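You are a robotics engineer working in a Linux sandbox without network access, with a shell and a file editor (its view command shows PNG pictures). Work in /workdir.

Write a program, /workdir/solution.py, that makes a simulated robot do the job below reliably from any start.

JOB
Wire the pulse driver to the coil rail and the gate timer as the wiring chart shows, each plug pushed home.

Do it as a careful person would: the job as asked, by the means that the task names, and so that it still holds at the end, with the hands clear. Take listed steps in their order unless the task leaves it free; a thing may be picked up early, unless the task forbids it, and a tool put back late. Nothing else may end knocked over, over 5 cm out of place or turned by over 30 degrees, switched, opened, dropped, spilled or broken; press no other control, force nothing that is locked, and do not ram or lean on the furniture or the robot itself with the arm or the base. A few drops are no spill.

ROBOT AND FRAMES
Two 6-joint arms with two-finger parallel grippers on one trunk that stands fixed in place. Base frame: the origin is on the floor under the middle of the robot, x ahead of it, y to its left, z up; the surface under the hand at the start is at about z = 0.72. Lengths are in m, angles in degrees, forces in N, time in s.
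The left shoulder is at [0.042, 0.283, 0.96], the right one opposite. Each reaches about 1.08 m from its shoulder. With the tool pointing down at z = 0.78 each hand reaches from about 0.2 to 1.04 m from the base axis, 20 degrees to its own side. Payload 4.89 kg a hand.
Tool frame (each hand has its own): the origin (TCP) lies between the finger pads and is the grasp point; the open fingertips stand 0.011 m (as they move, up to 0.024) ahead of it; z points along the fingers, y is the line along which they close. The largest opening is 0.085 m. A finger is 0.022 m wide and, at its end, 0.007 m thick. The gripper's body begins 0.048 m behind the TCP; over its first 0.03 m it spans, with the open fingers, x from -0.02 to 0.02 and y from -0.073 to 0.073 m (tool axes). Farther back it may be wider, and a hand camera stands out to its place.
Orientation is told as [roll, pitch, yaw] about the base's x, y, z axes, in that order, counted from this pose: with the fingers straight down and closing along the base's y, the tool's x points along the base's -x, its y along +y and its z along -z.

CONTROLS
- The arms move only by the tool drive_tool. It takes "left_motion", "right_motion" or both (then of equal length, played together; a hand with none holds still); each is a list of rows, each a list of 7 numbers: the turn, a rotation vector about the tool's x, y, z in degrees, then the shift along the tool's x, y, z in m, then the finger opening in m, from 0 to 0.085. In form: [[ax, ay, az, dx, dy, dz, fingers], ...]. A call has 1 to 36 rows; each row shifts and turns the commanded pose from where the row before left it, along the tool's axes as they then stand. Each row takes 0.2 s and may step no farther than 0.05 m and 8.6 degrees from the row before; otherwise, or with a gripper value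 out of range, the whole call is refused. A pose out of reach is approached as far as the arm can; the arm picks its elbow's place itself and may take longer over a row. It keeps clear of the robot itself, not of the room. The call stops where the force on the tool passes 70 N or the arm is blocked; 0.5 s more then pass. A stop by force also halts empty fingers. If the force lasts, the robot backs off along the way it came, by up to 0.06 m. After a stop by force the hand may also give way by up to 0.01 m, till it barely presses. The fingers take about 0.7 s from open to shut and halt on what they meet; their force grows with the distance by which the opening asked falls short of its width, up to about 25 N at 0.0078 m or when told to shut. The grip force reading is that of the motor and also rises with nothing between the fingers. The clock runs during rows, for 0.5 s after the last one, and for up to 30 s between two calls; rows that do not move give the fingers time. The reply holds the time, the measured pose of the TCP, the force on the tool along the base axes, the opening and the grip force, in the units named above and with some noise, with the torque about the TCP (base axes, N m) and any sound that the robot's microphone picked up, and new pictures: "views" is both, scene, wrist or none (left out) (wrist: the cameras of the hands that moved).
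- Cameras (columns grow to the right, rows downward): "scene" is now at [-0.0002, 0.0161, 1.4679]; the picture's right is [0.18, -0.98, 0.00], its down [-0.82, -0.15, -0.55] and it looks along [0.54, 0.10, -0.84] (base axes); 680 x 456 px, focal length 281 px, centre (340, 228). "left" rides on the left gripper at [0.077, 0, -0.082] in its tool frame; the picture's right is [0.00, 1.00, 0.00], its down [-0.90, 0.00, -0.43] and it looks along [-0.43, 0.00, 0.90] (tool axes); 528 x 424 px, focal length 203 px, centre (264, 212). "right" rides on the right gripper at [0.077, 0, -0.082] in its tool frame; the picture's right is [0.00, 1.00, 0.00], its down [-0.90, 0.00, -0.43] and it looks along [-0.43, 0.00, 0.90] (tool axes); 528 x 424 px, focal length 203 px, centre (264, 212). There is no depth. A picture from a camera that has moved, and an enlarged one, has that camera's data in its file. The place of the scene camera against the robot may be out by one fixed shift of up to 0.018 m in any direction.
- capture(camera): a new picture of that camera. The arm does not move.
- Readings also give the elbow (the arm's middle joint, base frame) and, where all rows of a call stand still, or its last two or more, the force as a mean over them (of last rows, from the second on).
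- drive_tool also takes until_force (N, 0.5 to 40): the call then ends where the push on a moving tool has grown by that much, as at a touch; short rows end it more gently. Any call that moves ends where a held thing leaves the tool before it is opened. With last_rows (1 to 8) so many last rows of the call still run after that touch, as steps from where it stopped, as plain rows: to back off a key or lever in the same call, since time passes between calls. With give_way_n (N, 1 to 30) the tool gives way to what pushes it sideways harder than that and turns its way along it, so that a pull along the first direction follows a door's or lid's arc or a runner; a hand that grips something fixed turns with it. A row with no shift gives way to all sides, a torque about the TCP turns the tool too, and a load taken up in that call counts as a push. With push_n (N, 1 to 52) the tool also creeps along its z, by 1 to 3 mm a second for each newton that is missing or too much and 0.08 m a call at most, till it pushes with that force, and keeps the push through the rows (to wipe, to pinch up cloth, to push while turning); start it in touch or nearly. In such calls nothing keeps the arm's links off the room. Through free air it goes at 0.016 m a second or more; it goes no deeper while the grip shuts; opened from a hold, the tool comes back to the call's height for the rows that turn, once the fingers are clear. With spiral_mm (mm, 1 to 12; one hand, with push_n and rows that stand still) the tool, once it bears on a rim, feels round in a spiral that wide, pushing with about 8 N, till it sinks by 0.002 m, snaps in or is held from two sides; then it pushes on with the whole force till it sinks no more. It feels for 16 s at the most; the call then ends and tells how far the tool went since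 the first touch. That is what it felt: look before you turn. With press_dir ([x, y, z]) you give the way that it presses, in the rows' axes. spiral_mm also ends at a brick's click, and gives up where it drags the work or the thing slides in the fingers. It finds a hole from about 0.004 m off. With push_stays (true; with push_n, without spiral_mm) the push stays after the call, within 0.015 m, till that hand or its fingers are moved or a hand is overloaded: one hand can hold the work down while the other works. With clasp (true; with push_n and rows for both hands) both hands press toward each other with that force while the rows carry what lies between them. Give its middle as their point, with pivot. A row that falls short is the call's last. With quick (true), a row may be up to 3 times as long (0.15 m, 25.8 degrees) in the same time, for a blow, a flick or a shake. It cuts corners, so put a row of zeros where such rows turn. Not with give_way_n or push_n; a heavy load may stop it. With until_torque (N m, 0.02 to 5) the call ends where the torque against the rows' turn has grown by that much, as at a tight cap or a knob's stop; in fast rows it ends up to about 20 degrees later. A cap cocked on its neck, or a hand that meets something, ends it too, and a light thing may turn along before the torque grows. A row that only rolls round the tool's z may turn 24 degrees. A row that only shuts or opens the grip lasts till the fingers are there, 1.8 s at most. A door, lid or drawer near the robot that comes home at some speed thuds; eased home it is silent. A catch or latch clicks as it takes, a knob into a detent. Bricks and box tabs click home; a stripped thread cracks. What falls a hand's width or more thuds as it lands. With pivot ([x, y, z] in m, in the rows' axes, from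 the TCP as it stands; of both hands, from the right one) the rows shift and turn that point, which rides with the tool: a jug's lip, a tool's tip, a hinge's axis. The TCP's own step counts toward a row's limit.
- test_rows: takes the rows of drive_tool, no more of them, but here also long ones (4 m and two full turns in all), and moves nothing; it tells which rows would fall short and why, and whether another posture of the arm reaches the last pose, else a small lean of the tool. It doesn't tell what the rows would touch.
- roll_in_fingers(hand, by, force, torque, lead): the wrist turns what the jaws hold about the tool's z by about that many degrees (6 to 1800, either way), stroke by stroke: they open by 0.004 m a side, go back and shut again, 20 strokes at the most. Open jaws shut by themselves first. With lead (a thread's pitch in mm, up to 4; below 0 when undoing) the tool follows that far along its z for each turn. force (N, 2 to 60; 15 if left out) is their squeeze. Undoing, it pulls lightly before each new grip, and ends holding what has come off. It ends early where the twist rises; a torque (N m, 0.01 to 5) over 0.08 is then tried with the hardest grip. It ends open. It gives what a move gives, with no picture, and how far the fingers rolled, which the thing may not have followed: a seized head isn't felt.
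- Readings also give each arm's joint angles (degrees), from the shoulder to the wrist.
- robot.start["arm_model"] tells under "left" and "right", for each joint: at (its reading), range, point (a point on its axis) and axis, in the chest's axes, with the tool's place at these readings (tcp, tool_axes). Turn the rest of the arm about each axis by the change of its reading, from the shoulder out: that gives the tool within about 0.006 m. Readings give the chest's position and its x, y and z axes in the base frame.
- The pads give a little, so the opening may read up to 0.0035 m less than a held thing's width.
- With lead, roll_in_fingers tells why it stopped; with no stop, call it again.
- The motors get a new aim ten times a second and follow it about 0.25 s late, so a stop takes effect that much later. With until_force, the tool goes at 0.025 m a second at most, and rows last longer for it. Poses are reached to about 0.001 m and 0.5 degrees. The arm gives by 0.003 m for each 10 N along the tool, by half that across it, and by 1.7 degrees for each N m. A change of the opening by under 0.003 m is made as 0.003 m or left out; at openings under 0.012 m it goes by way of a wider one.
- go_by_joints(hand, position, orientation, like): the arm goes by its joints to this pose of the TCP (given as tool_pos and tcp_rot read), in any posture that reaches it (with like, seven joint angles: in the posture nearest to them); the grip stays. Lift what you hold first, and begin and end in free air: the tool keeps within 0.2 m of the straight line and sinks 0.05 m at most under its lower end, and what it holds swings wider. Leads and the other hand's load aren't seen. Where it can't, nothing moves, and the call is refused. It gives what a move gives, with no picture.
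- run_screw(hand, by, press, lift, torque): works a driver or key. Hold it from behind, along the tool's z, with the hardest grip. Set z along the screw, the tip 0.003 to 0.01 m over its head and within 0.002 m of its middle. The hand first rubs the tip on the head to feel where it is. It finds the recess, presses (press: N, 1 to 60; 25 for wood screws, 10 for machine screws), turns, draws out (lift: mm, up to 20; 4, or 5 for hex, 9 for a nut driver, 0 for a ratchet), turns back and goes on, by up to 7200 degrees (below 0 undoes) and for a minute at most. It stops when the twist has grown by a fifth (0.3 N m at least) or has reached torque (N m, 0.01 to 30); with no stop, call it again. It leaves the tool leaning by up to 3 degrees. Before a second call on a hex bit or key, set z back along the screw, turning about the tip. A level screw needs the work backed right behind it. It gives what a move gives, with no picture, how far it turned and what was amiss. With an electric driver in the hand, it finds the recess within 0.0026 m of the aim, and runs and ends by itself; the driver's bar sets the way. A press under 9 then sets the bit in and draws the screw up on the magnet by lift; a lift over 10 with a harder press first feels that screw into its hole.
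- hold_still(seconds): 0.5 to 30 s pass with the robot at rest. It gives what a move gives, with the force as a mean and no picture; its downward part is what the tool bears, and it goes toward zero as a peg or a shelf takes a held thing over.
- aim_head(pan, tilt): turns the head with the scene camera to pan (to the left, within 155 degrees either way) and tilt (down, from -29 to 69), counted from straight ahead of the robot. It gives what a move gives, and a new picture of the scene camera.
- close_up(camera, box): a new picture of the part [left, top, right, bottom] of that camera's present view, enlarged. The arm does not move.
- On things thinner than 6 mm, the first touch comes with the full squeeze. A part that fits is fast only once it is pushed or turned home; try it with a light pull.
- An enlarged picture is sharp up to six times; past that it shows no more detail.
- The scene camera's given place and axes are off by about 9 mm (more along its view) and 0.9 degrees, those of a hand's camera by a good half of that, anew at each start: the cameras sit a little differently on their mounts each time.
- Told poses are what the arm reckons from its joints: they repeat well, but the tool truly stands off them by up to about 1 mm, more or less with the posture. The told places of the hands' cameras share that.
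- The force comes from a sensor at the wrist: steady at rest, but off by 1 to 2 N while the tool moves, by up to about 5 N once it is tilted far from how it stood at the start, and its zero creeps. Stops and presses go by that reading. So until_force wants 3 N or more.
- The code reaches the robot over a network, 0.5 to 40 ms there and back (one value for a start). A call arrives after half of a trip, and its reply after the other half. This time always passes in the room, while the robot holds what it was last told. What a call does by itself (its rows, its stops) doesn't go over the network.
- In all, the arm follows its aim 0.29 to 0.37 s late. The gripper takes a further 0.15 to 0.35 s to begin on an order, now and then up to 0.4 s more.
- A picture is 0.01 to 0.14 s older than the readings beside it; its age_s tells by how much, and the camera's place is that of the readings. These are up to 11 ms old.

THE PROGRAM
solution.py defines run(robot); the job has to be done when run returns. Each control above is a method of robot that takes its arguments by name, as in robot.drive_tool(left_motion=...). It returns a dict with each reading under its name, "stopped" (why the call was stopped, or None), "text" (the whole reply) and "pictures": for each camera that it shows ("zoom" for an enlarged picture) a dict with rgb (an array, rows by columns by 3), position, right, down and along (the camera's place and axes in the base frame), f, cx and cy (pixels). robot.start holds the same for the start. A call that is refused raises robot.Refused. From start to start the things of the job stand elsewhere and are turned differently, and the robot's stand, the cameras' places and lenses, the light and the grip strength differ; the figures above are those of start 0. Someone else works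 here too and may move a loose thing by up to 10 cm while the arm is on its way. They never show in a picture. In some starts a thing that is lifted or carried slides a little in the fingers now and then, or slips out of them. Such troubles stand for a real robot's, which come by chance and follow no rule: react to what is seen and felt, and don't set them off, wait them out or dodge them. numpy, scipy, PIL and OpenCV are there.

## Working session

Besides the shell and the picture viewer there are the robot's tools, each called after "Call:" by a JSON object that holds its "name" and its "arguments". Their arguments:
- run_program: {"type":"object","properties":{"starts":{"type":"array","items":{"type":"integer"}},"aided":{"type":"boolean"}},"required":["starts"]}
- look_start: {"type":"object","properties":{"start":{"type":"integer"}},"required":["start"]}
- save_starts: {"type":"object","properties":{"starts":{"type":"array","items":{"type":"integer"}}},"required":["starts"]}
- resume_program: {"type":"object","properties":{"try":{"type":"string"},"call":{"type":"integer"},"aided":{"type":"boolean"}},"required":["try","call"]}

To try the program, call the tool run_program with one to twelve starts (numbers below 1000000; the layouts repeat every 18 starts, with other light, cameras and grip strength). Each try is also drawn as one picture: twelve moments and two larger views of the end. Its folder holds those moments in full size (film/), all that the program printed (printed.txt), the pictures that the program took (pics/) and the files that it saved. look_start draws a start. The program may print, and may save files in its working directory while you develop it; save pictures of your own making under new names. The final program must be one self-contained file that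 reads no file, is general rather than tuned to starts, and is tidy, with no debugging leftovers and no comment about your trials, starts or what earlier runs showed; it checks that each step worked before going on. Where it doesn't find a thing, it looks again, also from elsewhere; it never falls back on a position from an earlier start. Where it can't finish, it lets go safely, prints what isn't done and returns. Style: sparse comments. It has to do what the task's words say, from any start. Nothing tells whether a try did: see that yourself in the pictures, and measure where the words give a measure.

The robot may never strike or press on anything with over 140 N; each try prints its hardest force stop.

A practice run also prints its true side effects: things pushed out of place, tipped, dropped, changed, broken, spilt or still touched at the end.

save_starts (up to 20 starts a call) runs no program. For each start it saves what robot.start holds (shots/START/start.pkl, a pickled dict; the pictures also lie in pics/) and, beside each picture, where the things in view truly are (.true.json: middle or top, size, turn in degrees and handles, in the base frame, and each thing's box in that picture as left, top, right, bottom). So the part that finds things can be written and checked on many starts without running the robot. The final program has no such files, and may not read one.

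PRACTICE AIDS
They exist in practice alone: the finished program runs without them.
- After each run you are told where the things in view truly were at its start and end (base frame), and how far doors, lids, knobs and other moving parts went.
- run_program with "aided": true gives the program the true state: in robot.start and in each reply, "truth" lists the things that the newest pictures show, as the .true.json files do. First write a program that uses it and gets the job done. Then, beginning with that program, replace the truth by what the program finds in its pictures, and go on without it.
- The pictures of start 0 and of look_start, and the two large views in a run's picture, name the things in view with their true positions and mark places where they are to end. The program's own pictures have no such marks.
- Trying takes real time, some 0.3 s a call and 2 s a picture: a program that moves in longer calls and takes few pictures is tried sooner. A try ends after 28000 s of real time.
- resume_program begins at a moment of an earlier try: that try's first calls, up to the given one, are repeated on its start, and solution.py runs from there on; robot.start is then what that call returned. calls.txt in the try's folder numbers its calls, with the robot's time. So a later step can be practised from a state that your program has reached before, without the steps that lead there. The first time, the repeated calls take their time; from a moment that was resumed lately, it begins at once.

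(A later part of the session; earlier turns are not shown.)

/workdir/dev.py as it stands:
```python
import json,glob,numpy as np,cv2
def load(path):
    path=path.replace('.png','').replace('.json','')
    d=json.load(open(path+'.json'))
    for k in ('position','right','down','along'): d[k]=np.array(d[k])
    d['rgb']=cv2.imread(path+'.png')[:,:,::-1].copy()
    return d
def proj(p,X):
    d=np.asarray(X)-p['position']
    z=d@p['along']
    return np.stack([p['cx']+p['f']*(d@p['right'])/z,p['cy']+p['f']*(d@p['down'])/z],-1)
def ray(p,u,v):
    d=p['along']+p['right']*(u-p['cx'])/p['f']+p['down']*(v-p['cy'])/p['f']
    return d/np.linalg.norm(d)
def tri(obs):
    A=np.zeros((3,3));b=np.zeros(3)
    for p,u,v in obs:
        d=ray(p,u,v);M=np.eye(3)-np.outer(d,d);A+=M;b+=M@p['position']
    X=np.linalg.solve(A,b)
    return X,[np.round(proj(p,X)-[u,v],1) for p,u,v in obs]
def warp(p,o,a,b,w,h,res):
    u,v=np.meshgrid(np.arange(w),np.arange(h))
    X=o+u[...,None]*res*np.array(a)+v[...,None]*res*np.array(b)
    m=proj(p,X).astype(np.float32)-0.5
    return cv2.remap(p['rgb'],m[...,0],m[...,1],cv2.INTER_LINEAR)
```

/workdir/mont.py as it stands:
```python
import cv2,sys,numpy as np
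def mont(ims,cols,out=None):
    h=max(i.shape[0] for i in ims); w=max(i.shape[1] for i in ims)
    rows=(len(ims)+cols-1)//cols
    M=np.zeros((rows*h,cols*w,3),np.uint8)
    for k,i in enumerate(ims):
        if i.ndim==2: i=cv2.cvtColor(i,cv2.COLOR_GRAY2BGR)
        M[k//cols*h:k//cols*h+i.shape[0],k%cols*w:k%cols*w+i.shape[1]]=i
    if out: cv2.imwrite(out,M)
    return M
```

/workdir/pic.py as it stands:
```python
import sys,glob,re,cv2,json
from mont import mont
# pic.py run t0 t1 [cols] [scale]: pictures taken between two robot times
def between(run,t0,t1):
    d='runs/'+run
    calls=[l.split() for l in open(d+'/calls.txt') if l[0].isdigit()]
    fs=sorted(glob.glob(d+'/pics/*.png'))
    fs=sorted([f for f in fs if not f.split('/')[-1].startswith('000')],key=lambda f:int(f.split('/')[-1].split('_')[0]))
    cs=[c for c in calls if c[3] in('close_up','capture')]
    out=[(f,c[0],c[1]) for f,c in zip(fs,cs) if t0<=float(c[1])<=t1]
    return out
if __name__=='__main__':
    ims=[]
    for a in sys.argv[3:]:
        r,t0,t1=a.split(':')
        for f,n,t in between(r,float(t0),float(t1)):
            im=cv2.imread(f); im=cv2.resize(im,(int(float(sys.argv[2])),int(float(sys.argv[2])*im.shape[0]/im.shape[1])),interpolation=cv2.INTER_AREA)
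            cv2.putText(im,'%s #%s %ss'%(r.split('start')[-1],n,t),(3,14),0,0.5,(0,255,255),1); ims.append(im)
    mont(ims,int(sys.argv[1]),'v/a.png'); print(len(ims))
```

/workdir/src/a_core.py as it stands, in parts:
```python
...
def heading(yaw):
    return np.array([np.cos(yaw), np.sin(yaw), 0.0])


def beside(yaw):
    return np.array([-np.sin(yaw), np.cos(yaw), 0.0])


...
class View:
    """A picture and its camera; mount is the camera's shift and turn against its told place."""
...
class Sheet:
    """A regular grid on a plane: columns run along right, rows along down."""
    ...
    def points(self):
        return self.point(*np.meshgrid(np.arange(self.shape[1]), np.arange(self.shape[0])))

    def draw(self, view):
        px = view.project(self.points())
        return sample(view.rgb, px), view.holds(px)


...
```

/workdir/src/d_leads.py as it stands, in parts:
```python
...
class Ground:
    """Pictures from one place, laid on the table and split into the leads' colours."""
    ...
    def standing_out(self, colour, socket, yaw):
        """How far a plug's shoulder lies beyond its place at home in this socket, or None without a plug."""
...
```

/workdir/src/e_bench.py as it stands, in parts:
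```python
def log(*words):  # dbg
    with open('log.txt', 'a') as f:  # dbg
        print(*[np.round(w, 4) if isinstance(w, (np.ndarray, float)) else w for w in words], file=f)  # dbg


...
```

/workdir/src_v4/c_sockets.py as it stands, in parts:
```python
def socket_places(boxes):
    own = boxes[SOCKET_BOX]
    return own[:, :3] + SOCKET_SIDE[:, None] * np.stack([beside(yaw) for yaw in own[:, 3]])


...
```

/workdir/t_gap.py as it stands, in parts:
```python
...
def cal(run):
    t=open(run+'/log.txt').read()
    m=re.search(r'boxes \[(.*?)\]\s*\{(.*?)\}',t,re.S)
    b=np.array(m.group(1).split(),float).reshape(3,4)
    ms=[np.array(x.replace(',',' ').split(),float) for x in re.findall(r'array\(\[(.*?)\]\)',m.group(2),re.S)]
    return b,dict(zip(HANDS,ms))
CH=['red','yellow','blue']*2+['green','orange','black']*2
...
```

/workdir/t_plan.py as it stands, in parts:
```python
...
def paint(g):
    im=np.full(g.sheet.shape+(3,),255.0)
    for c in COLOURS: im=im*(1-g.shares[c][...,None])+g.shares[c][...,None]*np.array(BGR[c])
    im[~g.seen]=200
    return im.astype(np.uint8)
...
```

Call:
{"name": "run_program", "arguments": {"starts": [18,32,34,21,22,23,24,26,28,25,20,19]}}

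```text
start 18: the program ran to its end; ended at 708 s after 293 calls; force stops 0; side effects: none; picture: runs/016_start18/film.png
truly, at the start (base frame, m): red lead middle [0.47, 0.03, 0.723]; red plug middle [0.574, 0.051, 0.726], turned -90.0 degrees; red plug middle [0.574, 0.009, 0.726], turned -90.0 degrees; yellow lead middle [0.428, 0.255, 0.723]; yellow plug middle [0.529, 0.289, 0.726], turned -83.0 degrees; yellow plug middle [0.534, 0.248, 0.726], turned -83.0 degrees; blue lead middle [0.462, -0.124, 0.723]; blue plug middle [0.569, -0.12, 0.726], turned -99.0 degrees; blue plug middle [0.562, -0.161, 0.726], turned -99.0 degrees; green lead middle [0.48, -0.197, 0.723]; green plug middle [0.587, -0.217, 0.726], turned -112.0 degrees; green plug middle [0.571, -0.255, 0.726], turned -112.0 degrees; orange lead middle [0.477, 0.117, 0.723]; orange plug middle [0.575, 0.162, 0.726], turned -76.0 degrees; orange plug middle [0.585, 0.122, 0.726], turned -76.0 degrees; black lead middle [0.442, -0.032, 0.723]
truly, at the end (base frame, m): red lead middle [0.525, 0.168, 0.739]; red plug middle [0.621, 0.248, 0.754], turned -90.0 degrees; red plug middle [0.621, 0.088, 0.754], turned -90.0 degrees; yellow lead middle [0.525, 0.133, 0.737]; yellow plug middle [0.621, 0.212, 0.754], turned -90.0 degrees; yellow plug middle [0.621, 0.052, 0.754], turned -90.0 degrees; blue lead middle [0.524, 0.098, 0.739]; blue plug middle [0.621, 0.176, 0.754], turned -90.0 degrees; blue plug middle [0.621, 0.016, 0.754], turned -90.0 degrees; green lead middle [0.524, -0.113, 0.738]; green plug middle [0.623, -0.036, 0.754], turned -90.0 degrees; green plug middle [0.623, -0.189, 0.754], turned -90.0 degrees; orange lead middle [0.525, -0.15, 0.736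]; orange plug middle [0.623, -0.072, 0.754], turned -90.0 degrees; orange plug middle [0.623, -0.225, 0.754], turned -90.0 degrees; black lead middle [0.524, -0.184, 0.738]
All twelve plugs are home.

start 32: the program ran to its end; ended at 750 s after 312 calls; force stops 0; side effects: none; picture: runs/016_start32/film.png
truly, at the start (base frame, m): red lead middle [0.32, -0.049, 0.724]; red plug middle [0.423, -0.081, 0.726], turned -114.0 degrees; red plug middle [0.4, -0.116, 0.726], turned -117.0 degrees; yellow lead middle [0.263, 0.109, 0.723]; yellow plug middle [0.367, 0.088, 0.726], turned -113.0 degrees; yellow plug middle [0.35, 0.049, 0.726], turned -113.0 degrees; blue lead middle [0.269, -0.3, 0.723]; blue plug middle [0.375, -0.291, 0.726], turned -97.0 degrees; blue plug middle [0.37, -0.333, 0.726], turned -97.0 degrees; green lead middle [0.268, -0.422, 0.723]; green plug middle [0.365, -0.373, 0.726], turned -74.0 degrees; green plug middle [0.377, -0.413, 0.726], turned -74.0 degrees; orange lead middle [0.291, -0.035, 0.726]; orange plug middle [0.39, 0.005, 0.726], turned -80.0 degrees; orange plug middle [0.401, -0.038, 0.726], turned -82.0 degrees; black lead middle [0.276, -0.168, 0.723]
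truly, at the end (base frame, m): red lead middle [0.376, 0.021, 0.738]; red plug middle [0.471, 0.098, 0.754], turned -90.0 degrees; red plug middle [0.471, -0.062, 0.754], turned -90.0 degrees; yellow lead middle [0.375, -0.017, 0.737]; yellow plug middle [0.471, 0.062, 0.754], turned -90.0 degrees; yellow plug middle [0.471, -0.098, 0.754], turned -90.0 degrees; blue lead middle [0.375, -0.053, 0.737]; blue plug middle [0.471, 0.026, 0.754], turned -90.0 degrees; blue plug middle [0.471, -0.134, 0.754], turned -90.0 degrees; green lead middle [0.375, -0.264, 0.736]; green plug middle [0.473, -0.186, 0.754], turned -90.0 degrees; green plug middle [0.473, -0.339, 0.754], turned -90.0 degrees; orange lead middle [0.375, -0.3, 0.735]; orange plug middle [0.473, -0.222, 0.754], turned -90.0 degrees; orange plug middle [0.473, -0.375, 0.754], turned -90.0 degrees; black lead middle [0.374, -0.335, 0.738]
All twelve plugs are home.

start 34: the program ran to its end; ended at 626 s after 269 calls; force stops 0; side effects: none; picture: runs/016_start34/film.png
truly, at the start (base frame, m): red lead middle [0.401, -0.01, 0.723]; red plug middle [0.502, 0.022, 0.726], turned -84.0 degrees; red plug middle [0.506, -0.02, 0.726], turned -84.0 degrees; yellow lead middle [0.423, 0.23, 0.723]; yellow plug middle [0.529, 0.227, 0.726], turned -103.0 degrees; yellow plug middle [0.52, 0.186, 0.726], turned -103.0 degrees; blue lead middle [0.404, -0.262, 0.724]; blue plug middle [0.494, -0.207, 0.726], turned -70.0 degrees; blue plug middle [0.511, -0.245, 0.726], turned -70.0 degrees; green lead middle [0.37, -0.28, 0.726]; green plug middle [0.475, -0.315, 0.726], turned -118.0 degrees; green plug middle [0.452, -0.347, 0.726], turned -119.0 degrees; orange lead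 middle [0.358, 0.06, 0.723]; orange plug middle [0.46, 0.098, 0.726], turned -81.0 degrees; orange plug middle [0.466, 0.056, 0.726], turned -81.0 degrees; black lead middle [0.408, -0.159, 0.723]
truly, at the end (base frame, m): red lead middle [0.476, 0.12, 0.736]; red plug middle [0.57, 0.198, 0.753], turned -90.0 degrees; red plug middle [0.571, 0.038, 0.754], turned -90.0 degrees; yellow lead middle [0.475, 0.083, 0.737]; yellow plug middle [0.571, 0.162, 0.753], turned -90.0 degrees; yellow plug middle [0.571, 0.002, 0.754], turned -90.0 degrees; blue lead middle [0.484, 0.046, 0.743]; blue plug middle [0.571, 0.126, 0.753], turned 90.0 degrees; blue plug middle [0.571, -0.034, 0.754], turned 90.0 degrees; green lead middle [0.474, -0.165, 0.737]; green plug middle [0.573, -0.086, 0.754], turned -89.0 degrees; green plug middle [0.573, -0.239, 0.754], turned -90.0 degrees; orange lead middle [0.475, -0.2, 0.736]; orange plug middle [0.573, -0.122, 0.754], turned -90.0 degrees; orange plug middle [0.573, -0.275, 0.754], turned -90.0 degrees; black lead middle [0.474, -0.236, 0.737]
All twelve plugs are home.

start 21: the program ran to its end; ended at 857 s after 335 calls; force stops 0; side effects: none; picture: runs/016_start21/film.png
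truly, at the start (base frame, m): red lead middle [0.464, -0.037, 0.723]; red plug middle [0.567, -0.009, 0.726], turned -86.0 degrees; red plug middle [0.57, -0.051, 0.726], turned -86.0 degrees; yellow lead middle [0.442, 0.193, 0.723]; yellow plug middle [0.548, 0.199, 0.726], turned -98.0 degrees; yellow plug middle [0.542, 0.158, 0.726], turned -98.0 degrees; blue lead middle [0.399, -0.137, 0.723]; blue plug middle [0.503, -0.16, 0.726], turned -114.0 degrees; blue plug middle [0.486, -0.198, 0.726], turned -114.0 degrees; green lead middle [0.399, -0.297, 0.723]; green plug middle [0.508, -0.303, 0.726], turned -104.0 degrees; green plug middle [0.497, -0.343, 0.726], turned -104.0 degrees; orange lead middle [0.435, 0.04, 0.723]; orange plug middle [0.516, 0.113, 0.726], turned -60.0 degrees; orange plug middle [0.537, 0.077, 0.726], turned -60.0 degrees; black lead middle [0.476, -0.182, 0.726]
truly, at the end (base frame, m): red lead middle [0.526, 0.119, 0.736]; red plug middle [0.621, 0.198, 0.754], turned -90.0 degrees; red plug middle [0.621, 0.038, 0.754], turned -90.0 degrees; yellow lead middle [0.525, 0.083, 0.737]; yellow plug middle [0.621, 0.162, 0.754], turned -90.0 degrees; yellow plug middle [0.621, 0.002, 0.754], turned -91.0 degrees; blue lead middle [0.524, 0.048, 0.739]; blue plug middle [0.621, 0.126, 0.754], turned -90.0 degrees; blue plug middle [0.621, -0.033, 0.754], turned -92.0 degrees; green lead middle [0.524, -0.163, 0.736]; green plug middle [0.623, -0.086, 0.754], turned -90.0 degrees; green plug middle [0.623, -0.239, 0.754], turned -90.0 degrees; orange lead middle [0.525, -0.199, 0.736]; orange plug middle [0.623, -0.122, 0.754], turned -90.0 degrees; orange plug middle [0.623, -0.275, 0.754], turned -90.0 degrees; black lead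 middle [0.541, -0.208, 0.75]
All twelve plugs are home.

start 22: the program ran to its end; ended at 559 s after 238 calls; force stops 0; side effects: none; picture: runs/016_start22/film.png
truly, at the start (base frame, m): red lead middle [0.425, -0.098, 0.723]; red plug middle [0.531, -0.085, 0.726], turned -95.0 degrees; red plug middle [0.527, -0.127, 0.726], turned -95.0 degrees; yellow lead middle [0.347, 0.055, 0.723]; yellow plug middle [0.43, 0.121, 0.726], turned -63.0 degrees; yellow plug middle [0.449, 0.083, 0.726], turned -63.0 degrees; blue lead middle [0.366, -0.288, 0.723]; blue plug middle [0.472, -0.303, 0.726], turned -110.0 degrees; blue plug middle [0.458, -0.343, 0.726], turned -110.0 degrees; green lead middle [0.327, -0.422, 0.723]; green plug middle [0.434, -0.399, 0.726], turned -89.0 degrees; green plug middle [0.435, -0.441, 0.726], turned -89.0 degrees; orange lead middle [0.416, -0.016, 0.723]; orange plug middle [0.515, 0.028, 0.726], turned -77.0 degrees; orange plug middle [0.524, -0.013, 0.726], turned -77.0 degrees; black lead middle [0.428, -0.221, 0.723]
truly, at the end (base frame, m): red lead middle [0.475, 0.019, 0.738]; red plug middle [0.571, 0.098, 0.754], turned -90.0 degrees; red plug middle [0.571, -0.062, 0.754], turned -90.0 degrees; yellow lead middle [0.475, -0.017, 0.738]; yellow plug middle [0.571, 0.062, 0.754], turned -90.0 degrees; yellow plug middle [0.571, -0.098, 0.754], turned -90.0 degrees; blue lead middle [0.475, -0.052, 0.738]; blue plug middle [0.571, 0.026, 0.754], turned -90.0 degrees; blue plug middle [0.571, -0.134, 0.754], turned -90.0 degrees; green lead middle [0.474, -0.263, 0.739]; green plug middle [0.573, -0.186, 0.754], turned -90.0 degrees; green plug middle [0.573, -0.339, 0.754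], turned -90.0 degrees; orange lead middle [0.475, -0.302, 0.737]; orange plug middle [0.573, -0.222, 0.754], turned -90.0 degrees; orange plug middle [0.573, -0.375, 0.754], turned -90.0 degrees; black lead middle [0.474, -0.336, 0.738]
All twelve plugs are home.

start 23: the program ran to its end; ended at 609 s after 260 calls; force stops 0; side effects: none; picture: runs/016_start23/film.png
truly, at the start (base frame, m): red lead middle [0.425, -0.054, 0.724]; red plug middle [0.532, -0.041, 0.726], turned -90.0 degrees; red plug middle [0.526, -0.075, 0.726], turned -89.0 degrees; yellow lead middle [0.432, 0.137, 0.723]; yellow plug middle [0.538, 0.143, 0.726], turned -98.0 degrees; yellow plug middle [0.533, 0.102, 0.726], turned -98.0 degrees; blue lead middle [0.461, -0.199, 0.725]; blue plug middle [0.555, -0.239, 0.726], turned -125.0 degrees; blue plug middle [0.54, -0.277, 0.726], turned -126.0 degrees; green lead middle [0.408, -0.393, 0.723]; green plug middle [0.496, -0.329, 0.726], turned -65.0 degrees; green plug middle [0.514, -0.367, 0.726], turned -65.0 degrees; orange lead middle [0.389, -0.008, 0.724]; orange plug middle [0.486, 0.045, 0.726], turned -71.0 degrees; orange plug middle [0.493, 0.01, 0.726], turned -69.0 degrees; black lead middle [0.421, -0.127, 0.725]
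truly, at the end (base frame, m): red lead middle [0.526, 0.07, 0.736]; red plug middle [0.621, 0.148, 0.754], turned -90.0 degrees; red plug middle [0.621, -0.012, 0.754], turned -90.0 degrees; yellow lead middle [0.525, 0.033, 0.737]; yellow plug middle [0.621, 0.112, 0.754], turned -90.0 degrees; yellow plug middle [0.621, -0.048, 0.754], turned -90.0 degrees; blue lead middle [0.524, -0.002, 0.739]; blue plug middle [0.621, 0.076, 0.754], turned -90.0 degrees; blue plug middle [0.621, -0.084, 0.754], turned -90.0 degrees; green lead middle [0.524, -0.213, 0.738]; green plug middle [0.623, -0.136, 0.754], turned -90.0 degrees; green plug middle [0.623, -0.289, 0.754], turned -90.0 degrees; orange lead middle [0.524, -0.248, 0.738]; orange plug middle [0.623, -0.172, 0.754], turned -90.0 degrees; orange plug middle [0.623, -0.325, 0.754], turned -90.0 degrees; black lead middle [0.523, -0.285, 0.741]
All twelve plugs are home.

start 24: the program ran to its end; ended at 699 s after 288 calls; force stops 0; side effects: none; picture: runs/016_start24/film.png
truly, at the start (base frame, m): red lead middle [0.419, 0.119, 0.723]; red plug middle [0.525, 0.128, 0.726], turned -97.0 degrees; red plug middle [0.52, 0.086, 0.726], turned -97.0 degrees; yellow lead middle [0.458, 0.331, 0.723]; yellow plug middle [0.562, 0.354, 0.726], turned -89.0 degrees; yellow plug middle [0.563, 0.312, 0.726], turned -89.0 degrees; blue lead middle [0.43, -0.053, 0.723]; blue plug middle [0.532, -0.087, 0.726], turned -120.0 degrees; blue plug middle [0.511, -0.123, 0.726], turned -120.0 degrees; green lead middle [0.402, -0.243, 0.723]; green plug middle [0.501, -0.198, 0.726], turned -77.0 degrees; green plug middle [0.511, -0.239, 0.726], turned -77.0 degrees; orange lead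 middle [0.467, 0.256, 0.723]; orange plug middle [0.575, 0.269, 0.726], turned -94.0 degrees; orange plug middle [0.572, 0.227, 0.726], turned -94.0 degrees; black lead middle [0.424, 0.047, 0.723]
truly, at the end (base frame, m): red lead middle [0.525, 0.221, 0.737]; red plug middle [0.621, 0.298, 0.754], turned -90.0 degrees; red plug middle [0.62, 0.138, 0.754], turned -90.0 degrees; yellow lead middle [0.525, 0.183, 0.737]; yellow plug middle [0.621, 0.262, 0.754], turned -90.0 degrees; yellow plug middle [0.621, 0.102, 0.754], turned -90.0 degrees; blue lead middle [0.525, 0.146, 0.735]; blue plug middle [0.621, 0.226, 0.754], turned -90.0 degrees; green lead middle [0.524, -0.064, 0.738]; green plug middle [0.623, 0.014, 0.754], turned -90.0 degrees; green plug middle [0.623, -0.139, 0.754], turned -90.0 degrees; orange lead middle [0.524, -0.099, 0.738]; orange plug middle [0.623, -0.022, 0.754], turned -90.0 degrees; orange plug middle [0.623, -0.175, 0.754], turned -90.0 degrees; black lead middle [0.524, -0.135, 0.738]; black plug middle [0.623, -0.058, 0.754], turned -90.0 degrees
All twelve plugs are home.

start 26: the program ran to its end; ended at 553 s after 243 calls; force stops 0; side effects: none; picture: runs/016_start26/film.png
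truly, at the start (base frame, m): red lead middle [0.366, -0.053, 0.724]; red plug middle [0.472, -0.061, 0.726], turned -104.0 degrees; red plug middle [0.462, -0.101, 0.726], turned -105.0 degrees; yellow lead middle [0.333, 0.197, 0.723]; yellow plug middle [0.44, 0.195, 0.726], turned -103.0 degrees; yellow plug middle [0.431, 0.154, 0.726], turned -103.0 degrees; blue lead middle [0.299, -0.251, 0.723]; blue plug middle [0.405, -0.242, 0.726], turned -96.0 degrees; blue plug middle [0.401, -0.283, 0.726], turned -96.0 degrees; green lead middle [0.32, -0.367, 0.723]; green plug middle [0.421, -0.326, 0.726], turned -79.0 degrees; green plug middle [0.429, -0.367, 0.726], turned -79.0 degrees; orange lead middle [0.337, 0.005, 0.725]; orange plug middle [0.446, 0.033, 0.726], turned -85.0 degrees; orange plug middle [0.44, -0.001, 0.726], turned -80.0 degrees; black lead middle [0.365, -0.186, 0.723]
truly, at the end (base frame, m): red lead middle [0.425, 0.069, 0.738]; red plug middle [0.521, 0.148, 0.754], turned -90.0 degrees; red plug middle [0.521, -0.012, 0.754], turned -90.0 degrees; yellow lead middle [0.425, 0.033, 0.74]; yellow plug middle [0.521, 0.112, 0.754], turned -90.0 degrees; yellow plug middle [0.521, -0.048, 0.754], turned -90.0 degrees; blue lead middle [0.425, -0.002, 0.738]; blue plug middle [0.521, 0.076, 0.754], turned -90.0 degrees; blue plug middle [0.521, -0.084, 0.754], turned -90.0 degrees; green lead middle [0.424, -0.213, 0.738]; green plug middle [0.523, -0.136, 0.754], turned -90.0 degrees; green plug middle [0.523, -0.289, 0.754], turned -90.0 degrees; orange lead middle [0.425, -0.248, 0.738]; orange plug middle [0.523, -0.172, 0.754], turned -90.0 degrees; orange plug middle [0.523, -0.325, 0.754], turned -90.0 degrees; black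 lead middle [0.424, -0.285, 0.74]
All twelve plugs are home.

start 28: the program ran to its end; ended at 639 s after 269 calls; force stops 0; side effects: none; picture: runs/016_start28/film.png
truly, at the start (base frame, m): red lead middle [0.428, -0.048, 0.723]; red plug middle [0.529, -0.016, 0.726], turned -83.0 degrees; red plug middle [0.534, -0.058, 0.726], turned -83.0 degrees; yellow lead middle [0.335, 0.113, 0.723]; yellow plug middle [0.402, 0.196, 0.726], turned -51.0 degrees; yellow plug middle [0.428, 0.164, 0.726], turned -51.0 degrees; blue lead middle [0.321, -0.197, 0.724]; blue plug middle [0.42, -0.156, 0.726], turned -79.0 degrees; blue plug middle [0.428, -0.199, 0.726], turned -79.0 degrees; green lead middle [0.411, -0.25, 0.723]; green plug middle [0.514, -0.285, 0.726], turned -120.0 degrees; green plug middle [0.494, -0.322, 0.726], turned -120.0 degrees; orange lead middle [0.358, 0.076, 0.726]; orange plug middle [0.471, 0.069, 0.726], turned -99.0 degrees; orange plug middle [0.45, 0.026, 0.726], turned -104.0 degrees; black lead middle [0.407, -0.107, 0.723]
truly, at the end (base frame, m): red lead middle [0.475, 0.119, 0.738]; red plug middle [0.571, 0.198, 0.754], turned -90.0 degrees; red plug middle [0.571, 0.038, 0.754], turned -90.0 degrees; yellow lead middle [0.475, 0.082, 0.739]; yellow plug middle [0.571, 0.162, 0.754], turned -90.0 degrees; yellow plug middle [0.571, 0.002, 0.754], turned -90.0 degrees; blue lead middle [0.474, 0.047, 0.739]; blue plug middle [0.571, 0.126, 0.754], turned -90.0 degrees; blue plug middle [0.571, -0.034, 0.754], turned -90.0 degrees; green lead middle [0.474, -0.164, 0.74]; green plug middle [0.573, -0.086, 0.754], turned -89.0 degrees; green plug middle [0.573, -0.239, 0.754], turned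 -90.0 degrees; orange lead middle [0.475, -0.202, 0.737]; orange plug middle [0.573, -0.122, 0.754], turned -90.0 degrees; orange plug middle [0.573, -0.275, 0.754], turned -90.0 degrees; black lead middle [0.474, -0.237, 0.737]
All twelve plugs are home.

start 25: the program ran to its end; ended at 959 s after 361 calls; force stops 0; side effects: none; picture: runs/016_start25/film.png
truly, at the start (base frame, m): red lead middle [0.284, -0.085, 0.723]; red plug middle [0.391, -0.083, 0.726], turned -101.0 degrees; red plug middle [0.383, -0.125, 0.726], turned -101.0 degrees; yellow lead middle [0.296, 0.049, 0.723]; blue lead middle [0.298, -0.36, 0.724]; blue plug middle [0.371, -0.283, 0.726], turned -51.0 degrees; blue plug middle [0.395, -0.315, 0.726], turned -54.0 degrees; green lead middle [0.261, -0.34, 0.724]; green plug middle [0.362, -0.377, 0.726], turned -123.0 degrees; orange lead middle [0.247, -0.022, 0.725]; black lead middle [0.304, -0.188, 0.723]; black plug middle [0.413, -0.195, 0.726], turned -105.0 degrees; black plug middle [0.402, -0.235, 0.726], turned -105.0 degrees; wiring chart middle [0.684, -0.16, 0.853], turned -90.0 degrees; door lever middle [0.822, 0.361, 1.021], turned to -0.0 degrees (shut 0.0, open 40.0); magnet rotor middle [0.48, -0.625, 0.774], turned -60.0 degrees
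truly, at the end (base frame, m): red lead middle [0.375, 0.019, 0.738]; yellow lead middle [0.376, -0.018, 0.736]; blue lead middle [0.374, -0.047, 0.739]; blue plug middle [0.471, -0.133, 0.753], turned 88.0 degrees; green lead middle [0.375, -0.264, 0.736]; green plug middle [0.473, -0.186, 0.754], turned -90.0 degrees; green plug middle [0.473, -0.339, 0.754], turned -90.0 degrees; orange lead middle [0.376, -0.301, 0.735]; orange plug middle [0.473, -0.222, 0.754], turned -90.0 degrees; orange plug middle [0.473, -0.375, 0.754], turned -90.0 degrees; black lead middle [0.374, -0.336, 0.738]; black plug middle [0.473, -0.258, 0.754], turned -90.0 degrees; black plug middle [0.473, -0.411, 0.754], turned -90.0 degrees; drive coil middle [0.355, -0.675, 0.733], turned -90.0 degrees; ball bearing middle [0.275, -0.69, 0.725], turned -90.0 degrees; drive coil middle [0.345, -0.6, 0.733], turned -90.0 degrees
truly, parts that move: door lever turns from 0 (shut) to 40 (open) degrees: -0 at the start, -0 to -0 on the way, -0 at the end
All twelve plugs are home.

start 20: the program ran to its end; ended at 652 s after 261 calls; force stops 0; side effects: none; picture: runs/016_start20/film.png
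truly, at the start (base frame, m): red lead middle [0.334, 0.022, 0.723]; red plug middle [0.409, 0.098, 0.726], turned -56.0 degrees; red plug middle [0.432, 0.063, 0.726], turned -56.0 degrees; yellow lead middle [0.363, 0.292, 0.723]; yellow plug middle [0.458, 0.339, 0.726], turned -76.0 degrees; yellow plug middle [0.469, 0.298, 0.726], turned -76.0 degrees; blue lead middle [0.339, -0.144, 0.723]; blue plug middle [0.432, -0.092, 0.726], turned -72.0 degrees; blue plug middle [0.445, -0.132, 0.726], turned -72.0 degrees; green lead middle [0.274, -0.232, 0.723]; green plug middle [0.363, -0.169, 0.726], turned -66.0 degrees; green plug middle [0.38, -0.208, 0.726], turned -66.0 degrees; orange lead middle [0.314, 0.141, 0.723]; orange plug middle [0.402, 0.204, 0.726], turned -66.0 degrees; orange plug middle [0.419, 0.166, 0.726], turned -66.0 degrees; black lead middle [0.327, -0.059, 0.723]
truly, at the end (base frame, m): red lead middle [0.425, 0.219, 0.738]; red plug middle [0.521, 0.298, 0.754], turned -90.0 degrees; red plug middle [0.521, 0.138, 0.754], turned -90.0 degrees; yellow lead middle [0.425, 0.183, 0.737]; yellow plug middle [0.521, 0.262, 0.754], turned -90.0 degrees; yellow plug middle [0.521, 0.102, 0.754], turned -90.0 degrees; blue lead middle [0.424, 0.148, 0.739]; blue plug middle [0.521, 0.226, 0.754], turned -90.0 degrees; blue plug middle [0.521, 0.066, 0.754], turned -90.0 degrees; green lead middle [0.424, -0.064, 0.738]; green plug middle [0.523, 0.014, 0.754], turned -90.0 degrees; green plug middle [0.523, -0.139, 0.754], turned -90.0 degrees; orange lead middle [0.426, -0.101, 0.734]; orange plug middle [0.523, -0.022, 0.754], turned -90.0 degrees; orange plug middle [0.523, -0.175, 0.754], turned -90.0 degrees; black lead middle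 [0.423, -0.135, 0.74]
All twelve plugs are home.

start 19: the program ran to its end; ended at 607 s after 254 calls; force stops 0; side effects: none; picture: runs/016_start19/film.png
truly, at the start (base frame, m): red lead middle [0.479, 0.008, 0.723]; red plug middle [0.583, 0.032, 0.726], turned -88.0 degrees; red plug middle [0.584, -0.01, 0.726], turned -88.0 degrees; yellow lead middle [0.477, 0.13, 0.723]; yellow plug middle [0.55, 0.201, 0.726], turned -64.0 degrees; yellow plug middle [0.581, 0.167, 0.726], turned -58.0 degrees; blue lead middle [0.469, -0.188, 0.723]; blue plug middle [0.575, -0.201, 0.726], turned -108.0 degrees; blue plug middle [0.562, -0.241, 0.726], turned -108.0 degrees; green lead middle [0.469, -0.306, 0.723]; green plug middle [0.577, -0.296, 0.726], turned -96.0 degrees; green plug middle [0.573, -0.338, 0.726], turned -96.0 degrees; orange lead middle [0.43, 0.096, 0.725]; orange plug middle [0.539, 0.108, 0.726], turned -92.0 degrees; orange plug middle [0.534, 0.072, 0.726], turned -92.0 degrees; black lead middle [0.429, -0.116, 0.723]
truly, at the end (base frame, m): red lead middle [0.526, 0.119, 0.737]; red plug middle [0.621, 0.198, 0.754], turned -91.0 degrees; red plug middle [0.621, 0.038, 0.754], turned -90.0 degrees; yellow lead middle [0.525, 0.083, 0.739]; yellow plug middle [0.621, 0.162, 0.754], turned -90.0 degrees; yellow plug middle [0.621, 0.002, 0.754], turned -90.0 degrees; blue lead middle [0.525, 0.048, 0.736]; blue plug middle [0.621, 0.126, 0.754], turned -90.0 degrees; blue plug middle [0.621, -0.034, 0.754], turned -90.0 degrees; green lead middle [0.524, -0.163, 0.737]; green plug middle [0.623, -0.086, 0.754], turned -90.0 degrees; green plug middle [0.623, -0.239, 0.754], turned -90.0 degrees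; orange lead middle [0.524, -0.2, 0.737]; orange plug middle [0.623, -0.122, 0.754], turned -90.0 degrees; orange plug middle [0.623, -0.275, 0.754], turned -90.0 degrees; black lead middle [0.524, -0.236, 0.739]
All twelve plugs are home.
```

```bash
cd /workdir; cat > sm.py <<'E'
import sys,glob,re
for d in sorted(glob.glob('runs/'+sys.argv[1]),key=lambda d:(d.split('_')[0],int(d.split('start')[-1]))):
    L=open(d+'/log.txt').read().split('\n')
    pr=[l for l in L if ' press ' in l]
    print('==',d[5:],'laid',sum(' laid ' in l for l in L),'snaps',sum('snap' in l for l in L),'presses',len(pr),'spirals',sum(' spiral' in l.split('|')[0] for l in L),'thuds',sum('thud' in l for l in L),'regrips',[l.split()[0] for l in L if 'regrip' in l],'again',sum('pose again' in l for l in L))
    for l in L:
        if 'TROUBLE' in l and 'another go' not in l: print('    ',re.sub(r'\(stopped in row.*?: (.{28}).*',r'(\1)',l.split('|')[0]).replace('TROUBLE ',''))
    g=[l.split('|')[0] for l in L if ' gaps ' in l]
    last=max([i for i,l in enumerate(g) if '{0:' in l and (i==0 or '{0:' not in g[i-1])],default=0)
    print('     final',' / '.join(' '.join(re.findall(r': (-?[\d.]+)',x)) for x in g[last:]))
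E
python3 sm.py '016_*'
```

```text
== 016_start18 laid 5 snaps 12 presses 12 spirals 0 thuds 0 regrips [] again 1
      254.7 something is in the way of the red plug 
      273.4 something is in the way of the red plug 
      291.9 something is in the way of the red plug 
     final -0.1 -0.1 -0.1 / 0.2 0.3 0.3 / 0.4 0.4 0.4 / 0.2 0.2 0.2
== 016_start19 laid 4 snaps 12 presses 12 spirals 0 thuds 0 regrips [] again 0
     final -0.2 -0.2 -0.3 / -0.1 -0.0 -0.2 / 0.2 0.3 0.2 / 0.4 0.5 0.3
== 016_start20 laid 5 snaps 12 presses 13 spirals 0 thuds 0 regrips [] again 0
     final 0.2 0.4 0.2 / 0.2 0.2 0.2 / -0.2 -0.1 -0.1 / -0.3 -0.4 -0.4
== 016_start21 laid 8 snaps 12 presses 12 spirals 0 thuds 0 regrips [] again 1
      238.5 something is in the way of the red plug 
     final 0.3 0.5 0.3 / 0.1 0.2 0.3 / -0.2 -0.1 -0.0 / 0.4 0.5 0.3
== 016_start22 laid 3 snaps 12 presses 12 spirals 0 thuds 0 regrips [] again 0
     final 0.3 0.3 0.3 / 0.5 0.5 0.4 / 0.1 0.1 -0.0 / 0.6 0.5 0.5
== 016_start23 laid 4 snaps 12 presses 12 spirals 0 thuds 0 regrips [] again 0
     final 0.2 0.3 0.2 / 0.2 0.3 0.2 / 0.4 0.5 0.4 / 0.1 0.2 0.2
== 016_start24 laid 5 snaps 12 presses 12 spirals 0 thuds 0 regrips [] again 0
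      372.9 something is in the way of the yellow plug 
      391.0 something is in the way of the yellow plug 
     final 0.1 0.2 0.2 / 0.1 -0.3 -0.1 / -0.1 0.0 0.0 / 0.2 0.3 0.1
== 016_start25 laid 11 snaps 12 presses 12 spirals 0 thuds 0 regrips [] again 1
      137.1 something is in the way of the yellow plug 
     final -0.2 -0.2 -0.2 / 0.6 0.7 0.9 / -0.4 -0.2 -0.2 / 0.4 0.5 0.5
== 016_start26 laid 3 snaps 12 presses 12 spirals 0 thuds 0 regrips [] again 0
     final -0.7 -0.6 -0.7 / 0.5 0.7 0.6 / 1.2 1.3 1.3 / 0.6 0.7 0.6
== 016_start28 laid 4 snaps 12 presses 12 spirals 0 thuds 0 regrips [] again 1
     final -0.1 -0.0 -0.1 / 0.1 0.1 0.1 / 0.4 0.5 0.4 / 0.9 1.0 0.9
== 016_start32 laid 6 snaps 12 presses 13 spirals 1 thuds 0 regrips [] again 0
      202.7 something is in the way of the red plug 
      221.6 something is in the way of the red plug 
     final -0.2 0.0 -0.2 / 0.4 0.5 0.4 / -0.3 -0.2 -0.2 / 0.1 0.1 0.3
== 016_start34 laid 4 snaps 12 presses 14 spirals 0 thuds 0 regrips ['598.0', '618.5'] again 0
     final 0.2 -0.3 -0.3 / -0.1 -0.1 0.0 / 0.4 0.5 0.5 / 1.3 1.5 1.5 / 1.1 0.7 / 0.2 0.3 0.2
```

```bash
cd /workdir; grep -B2 "in the way" runs/016_*/log.txt | grep "take\|down" | cut -c10-130; tail -12 runs/016_start34/log.txt | cut -c1-150; python3 pic.py 4 390 016_start18:250:251 016_start18:268:270 016_start18:286:288 016_start21:234:235 016_start24:368:369 016_start24:386:387.5 016_start25:132:134 016_start32:197:199 016_start32:216:218 016_start34:590:630
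```

```text
start18/log.txt- 251.3 take red 0.005 False 0.067 -0.003 24 0.9875 | l [0.6374, 0.0204, 0.8678] [0.2, 0.4, 25.9] [0.3, 0.
start18/log.txt- 254.7 down 0.0133 | l [0.5634, -0.0164, 0.7563] [0.1, 0.0, 24.1] [0.2, -0.8, 1.7] 0.0269 0.4 stopped in 
start18/log.txt- 270.2 take red 0.005 False 0.098 -0.009 35 0.9883 | l [0.601, 0.026, 0.8696] [0.3, -0.1, 34.8] [-0.6, -1
start18/log.txt- 273.4 down 0.0142 | l [0.5328, -0.0232, 0.7572] [0.2, 0.0, 34.8] [-1.2, -0.1, 1.3] 0.0199 0.2 stopped in
start18/log.txt- 288.7 take red 0.005 False 0.117 -0.038 50 0.9892 | l [0.5697, 0.0124, 0.8699] [-0.1, 0.1, 49.9] [-0.7, 
start18/log.txt- 291.9 down 0.0134 | l [0.5156, -0.0524, 0.7564] [-0.1, 0.1, 49.9] [-0.3, 0.6, 1.1] 0.0196 0.1 stopped in
start21/log.txt- 232.0 take red 0.005 True 0.164 -0.229 -56 0.9868 | r [0.5155, -0.3549, 0.8698] [0.0, -0.2, -55.0] [0.4,
start21/log.txt- 238.5 down 0.0065 | r [0.467, -0.2858, 0.7495] [0.1, 0.0, -55.9] [0.1, 0.0, 1.0] 0.0201 0.0 stopped in r
start24/log.txt- 369.6 take yellow 0.008 False 0.129 0.006 -52 0.9867 | r [0.5532, -0.0166, 0.867] [-0.3, 0.0, -52.9] [0.
start24/log.txt- 372.9 down 0.0123 | r [0.5008, 0.0506, 0.7553] [0.0, -0.4, -52.1] [0.5, 0.4, 1.6] 0.0265 0.6 stopped in 
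start24/log.txt- 387.8 take yellow 0.005 False 0.134 0.005 -49 0.9884 | r [0.5458, -0.0081, 0.869] [-0.1, 0.0, -47.9] [-0
start24/log.txt- 391.0 down 0.0111 | r [0.4975, 0.0478, 0.7541] [0.0, 0.2, -49.0] [0.1, 0.2, 0.7] 0.0196 0.1 stopped in r
start25/log.txt- 133.4 take yellow 0.005 False 0.117 -0.076 -51 0.99 | r [0.4189, -0.2973, 0.8708] [0.1, -0.1, -51.1] [0.
start25/log.txt- 137.1 down 0.0064 | r [0.3644, -0.233, 0.7494] [0.0, -0.2, -51.1] [0.3, 0.2, 1.0] 0.0196 0.3 stopped in 
start32/log.txt- 199.2 take red 0.005 False 0.118 -0.067 -45 0.9853 | r [0.4238, -0.2819, 0.8716] [0.4, -0.1, -45.0] [0.8
start32/log.txt- 202.7 down 0.0096 | r [0.3647, -0.2237, 0.7526] [0.3, -0.1, -45.1] [0.2, -0.4, -0.4] 0.0199 0.0 stopped 
start32/log.txt- 218.1 take red 0.005 False 0.131 -0.057 -51 0.9879 | r [0.4026, -0.2772, 0.8699] [0.1, 0.0, -50.8] [0.6,
start32/log.txt- 221.6 down 0.0085 | r [0.3508, -0.2131, 0.7515] [-0.1, 0.1, -51.2] [-0.5, -0.3, 0.5] 0.0196 0.1 stopped 
 585.1 ready IN 2 [-19.4666   0.1232   0.1966] 0.0188 0.0178 | l [0.5456, -0.1216, 0.7714] [-0.1, -3.1, 0.3] [-0.5, 0.1, 0.0] 0.012 35.9 None
 588.2 press 22 [ 0.2334 -0.5768 -0.4034] | l [0.5653, -0.1223, 0.7708] [0.0, -2.3, 0.0] [-0.1, -0.5, -1.0] 0.012 36.1 stopped in row 13 (left hand): 
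 592.1 gaps {0: 0.2, 1: -0.3, 2: -0.3} | l [0.6328, 0.164, 0.9104] [0.0, -0.5, 0.8] [0.3, -0.4, 0.0] 0.0237 0.0 None
 598.0 regrip | l [0.5625, 0.1977, 0.7719] [0.0, -0.4, 0.2] [0.1, -2.4, 0.4] 0.0124 36.0 None
 599.6 press 22 [ 1.7197 -0.679  -0.4871] | l [0.5644, 0.1976, 0.7711] [-0.2, 0.5, 0.4] [5.0, -1.7, 0.5] 0.0124 36.1 stopped in row 6 (left hand): the
 603.2 gaps {0: -0.1, 1: -0.1, 2: 0.0} | l [0.6321, 0.1631, 0.911] [0.2, -0.4, 0.3] [0.0, 0.1, 0.0] 0.0237 0.1 None
 604.9 gaps {3: 0.4, 4: 0.5, 5: 0.5} | l [0.6359, 0.0031, 0.9109] [0.2, -0.5, 0.4] [0.1, 0.5, 0.0] 0.0237 0.0 None
 606.4 gaps {6: 1.3, 7: 1.5, 8: 1.5} | l [0.6367, -0.1211, 0.9104] [0.0, -0.3, 0.4] [0.2, 0.5, 0.5] 0.0237 0.1 None
 612.9 gaps {9: 1.1, 11: 0.7} | r [0.6375, -0.2743, 0.9106] [0.0, -0.3, 0.4] [1.1, -0.3, -0.8] 0.0237 0.0 None
 618.5 regrip | r [0.5655, -0.2744, 0.7725] [-0.1, -0.2, -0.1] [0.4, -2.4, -0.4] 0.0124 35.8 None
 620.1 press 22 [ 0.8072 -0.1089  0.2296] | r [0.5663, -0.2747, 0.7721] [-0.2, 0.6, 0.2] [0.4, -0.8, -0.2] 0.012 36.2 stopped in row 5 (right hand): t
 623.1 gaps {9: 0.2, 10: 0.3, 11: 0.2} | r [0.6357, -0.2749, 0.9105] [0.2, -0.3, 0.3] [0.1, -0.4, -0.5] 0.0237 0.0 None
11
```

View /workdir/v/a.png

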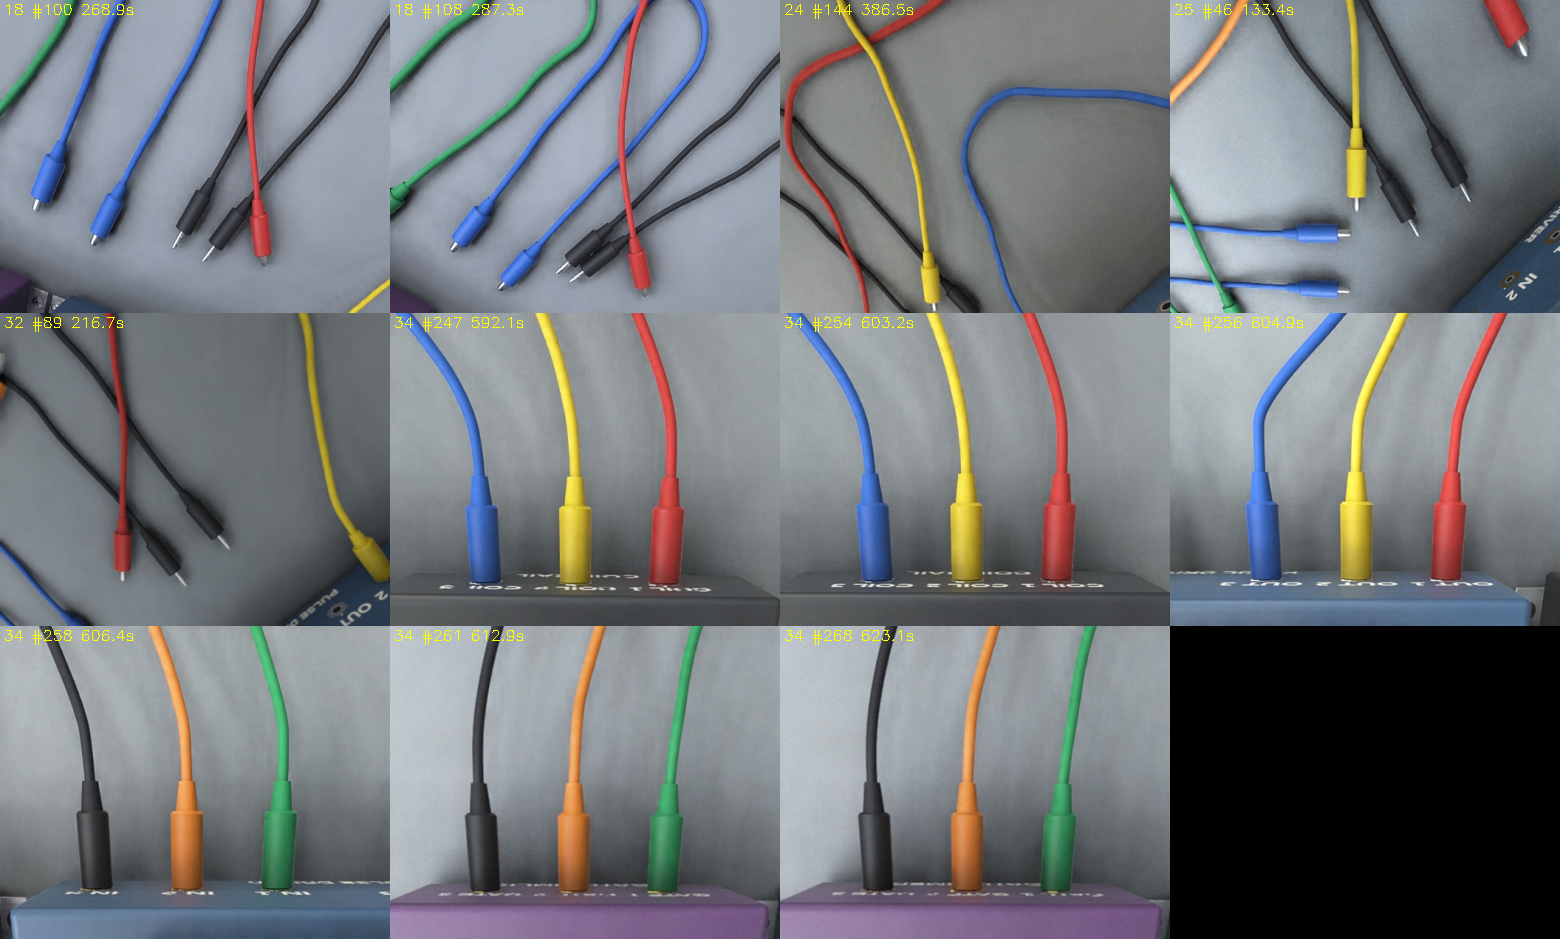

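```bash
cd /workdir; cat > t_x.py <<'E'
from t_gap import *
from pic import between
from t_plan import paint
run='runs/016_start34'; b,m=cal(run); S=socket_places(b)
f=between('016_start34',612,613.5)[0][0]
v=View(load(f),m['right']); yaw=b[2,3]; middle=S[10]-0.025*heading(yaw)
sheet=Sheet(middle-0.015*heading(yaw),-beside(yaw),-heading(yaw),0.14,0.08,0.0004)
gr=Ground([v],sheet,((b[1,:3]-sheet.points())@heading(b[1,3]))>0.004)
print([gr.standing_out(CH[k],S[k],yaw) for k in (9,10,11)])
rgb,_=sheet.draw(v)
im=np.concatenate([rgb[...,::-1].astype(np.uint8),paint(gr)],1)
cv2.imwrite('v/a.png',cv2.resize(im,None,fx=2,fy=2))
E
python3 t_x.py
```

```text
[np.float64(0.0008999999999998731), None, np.float64(0.0004999999999998755)]
```

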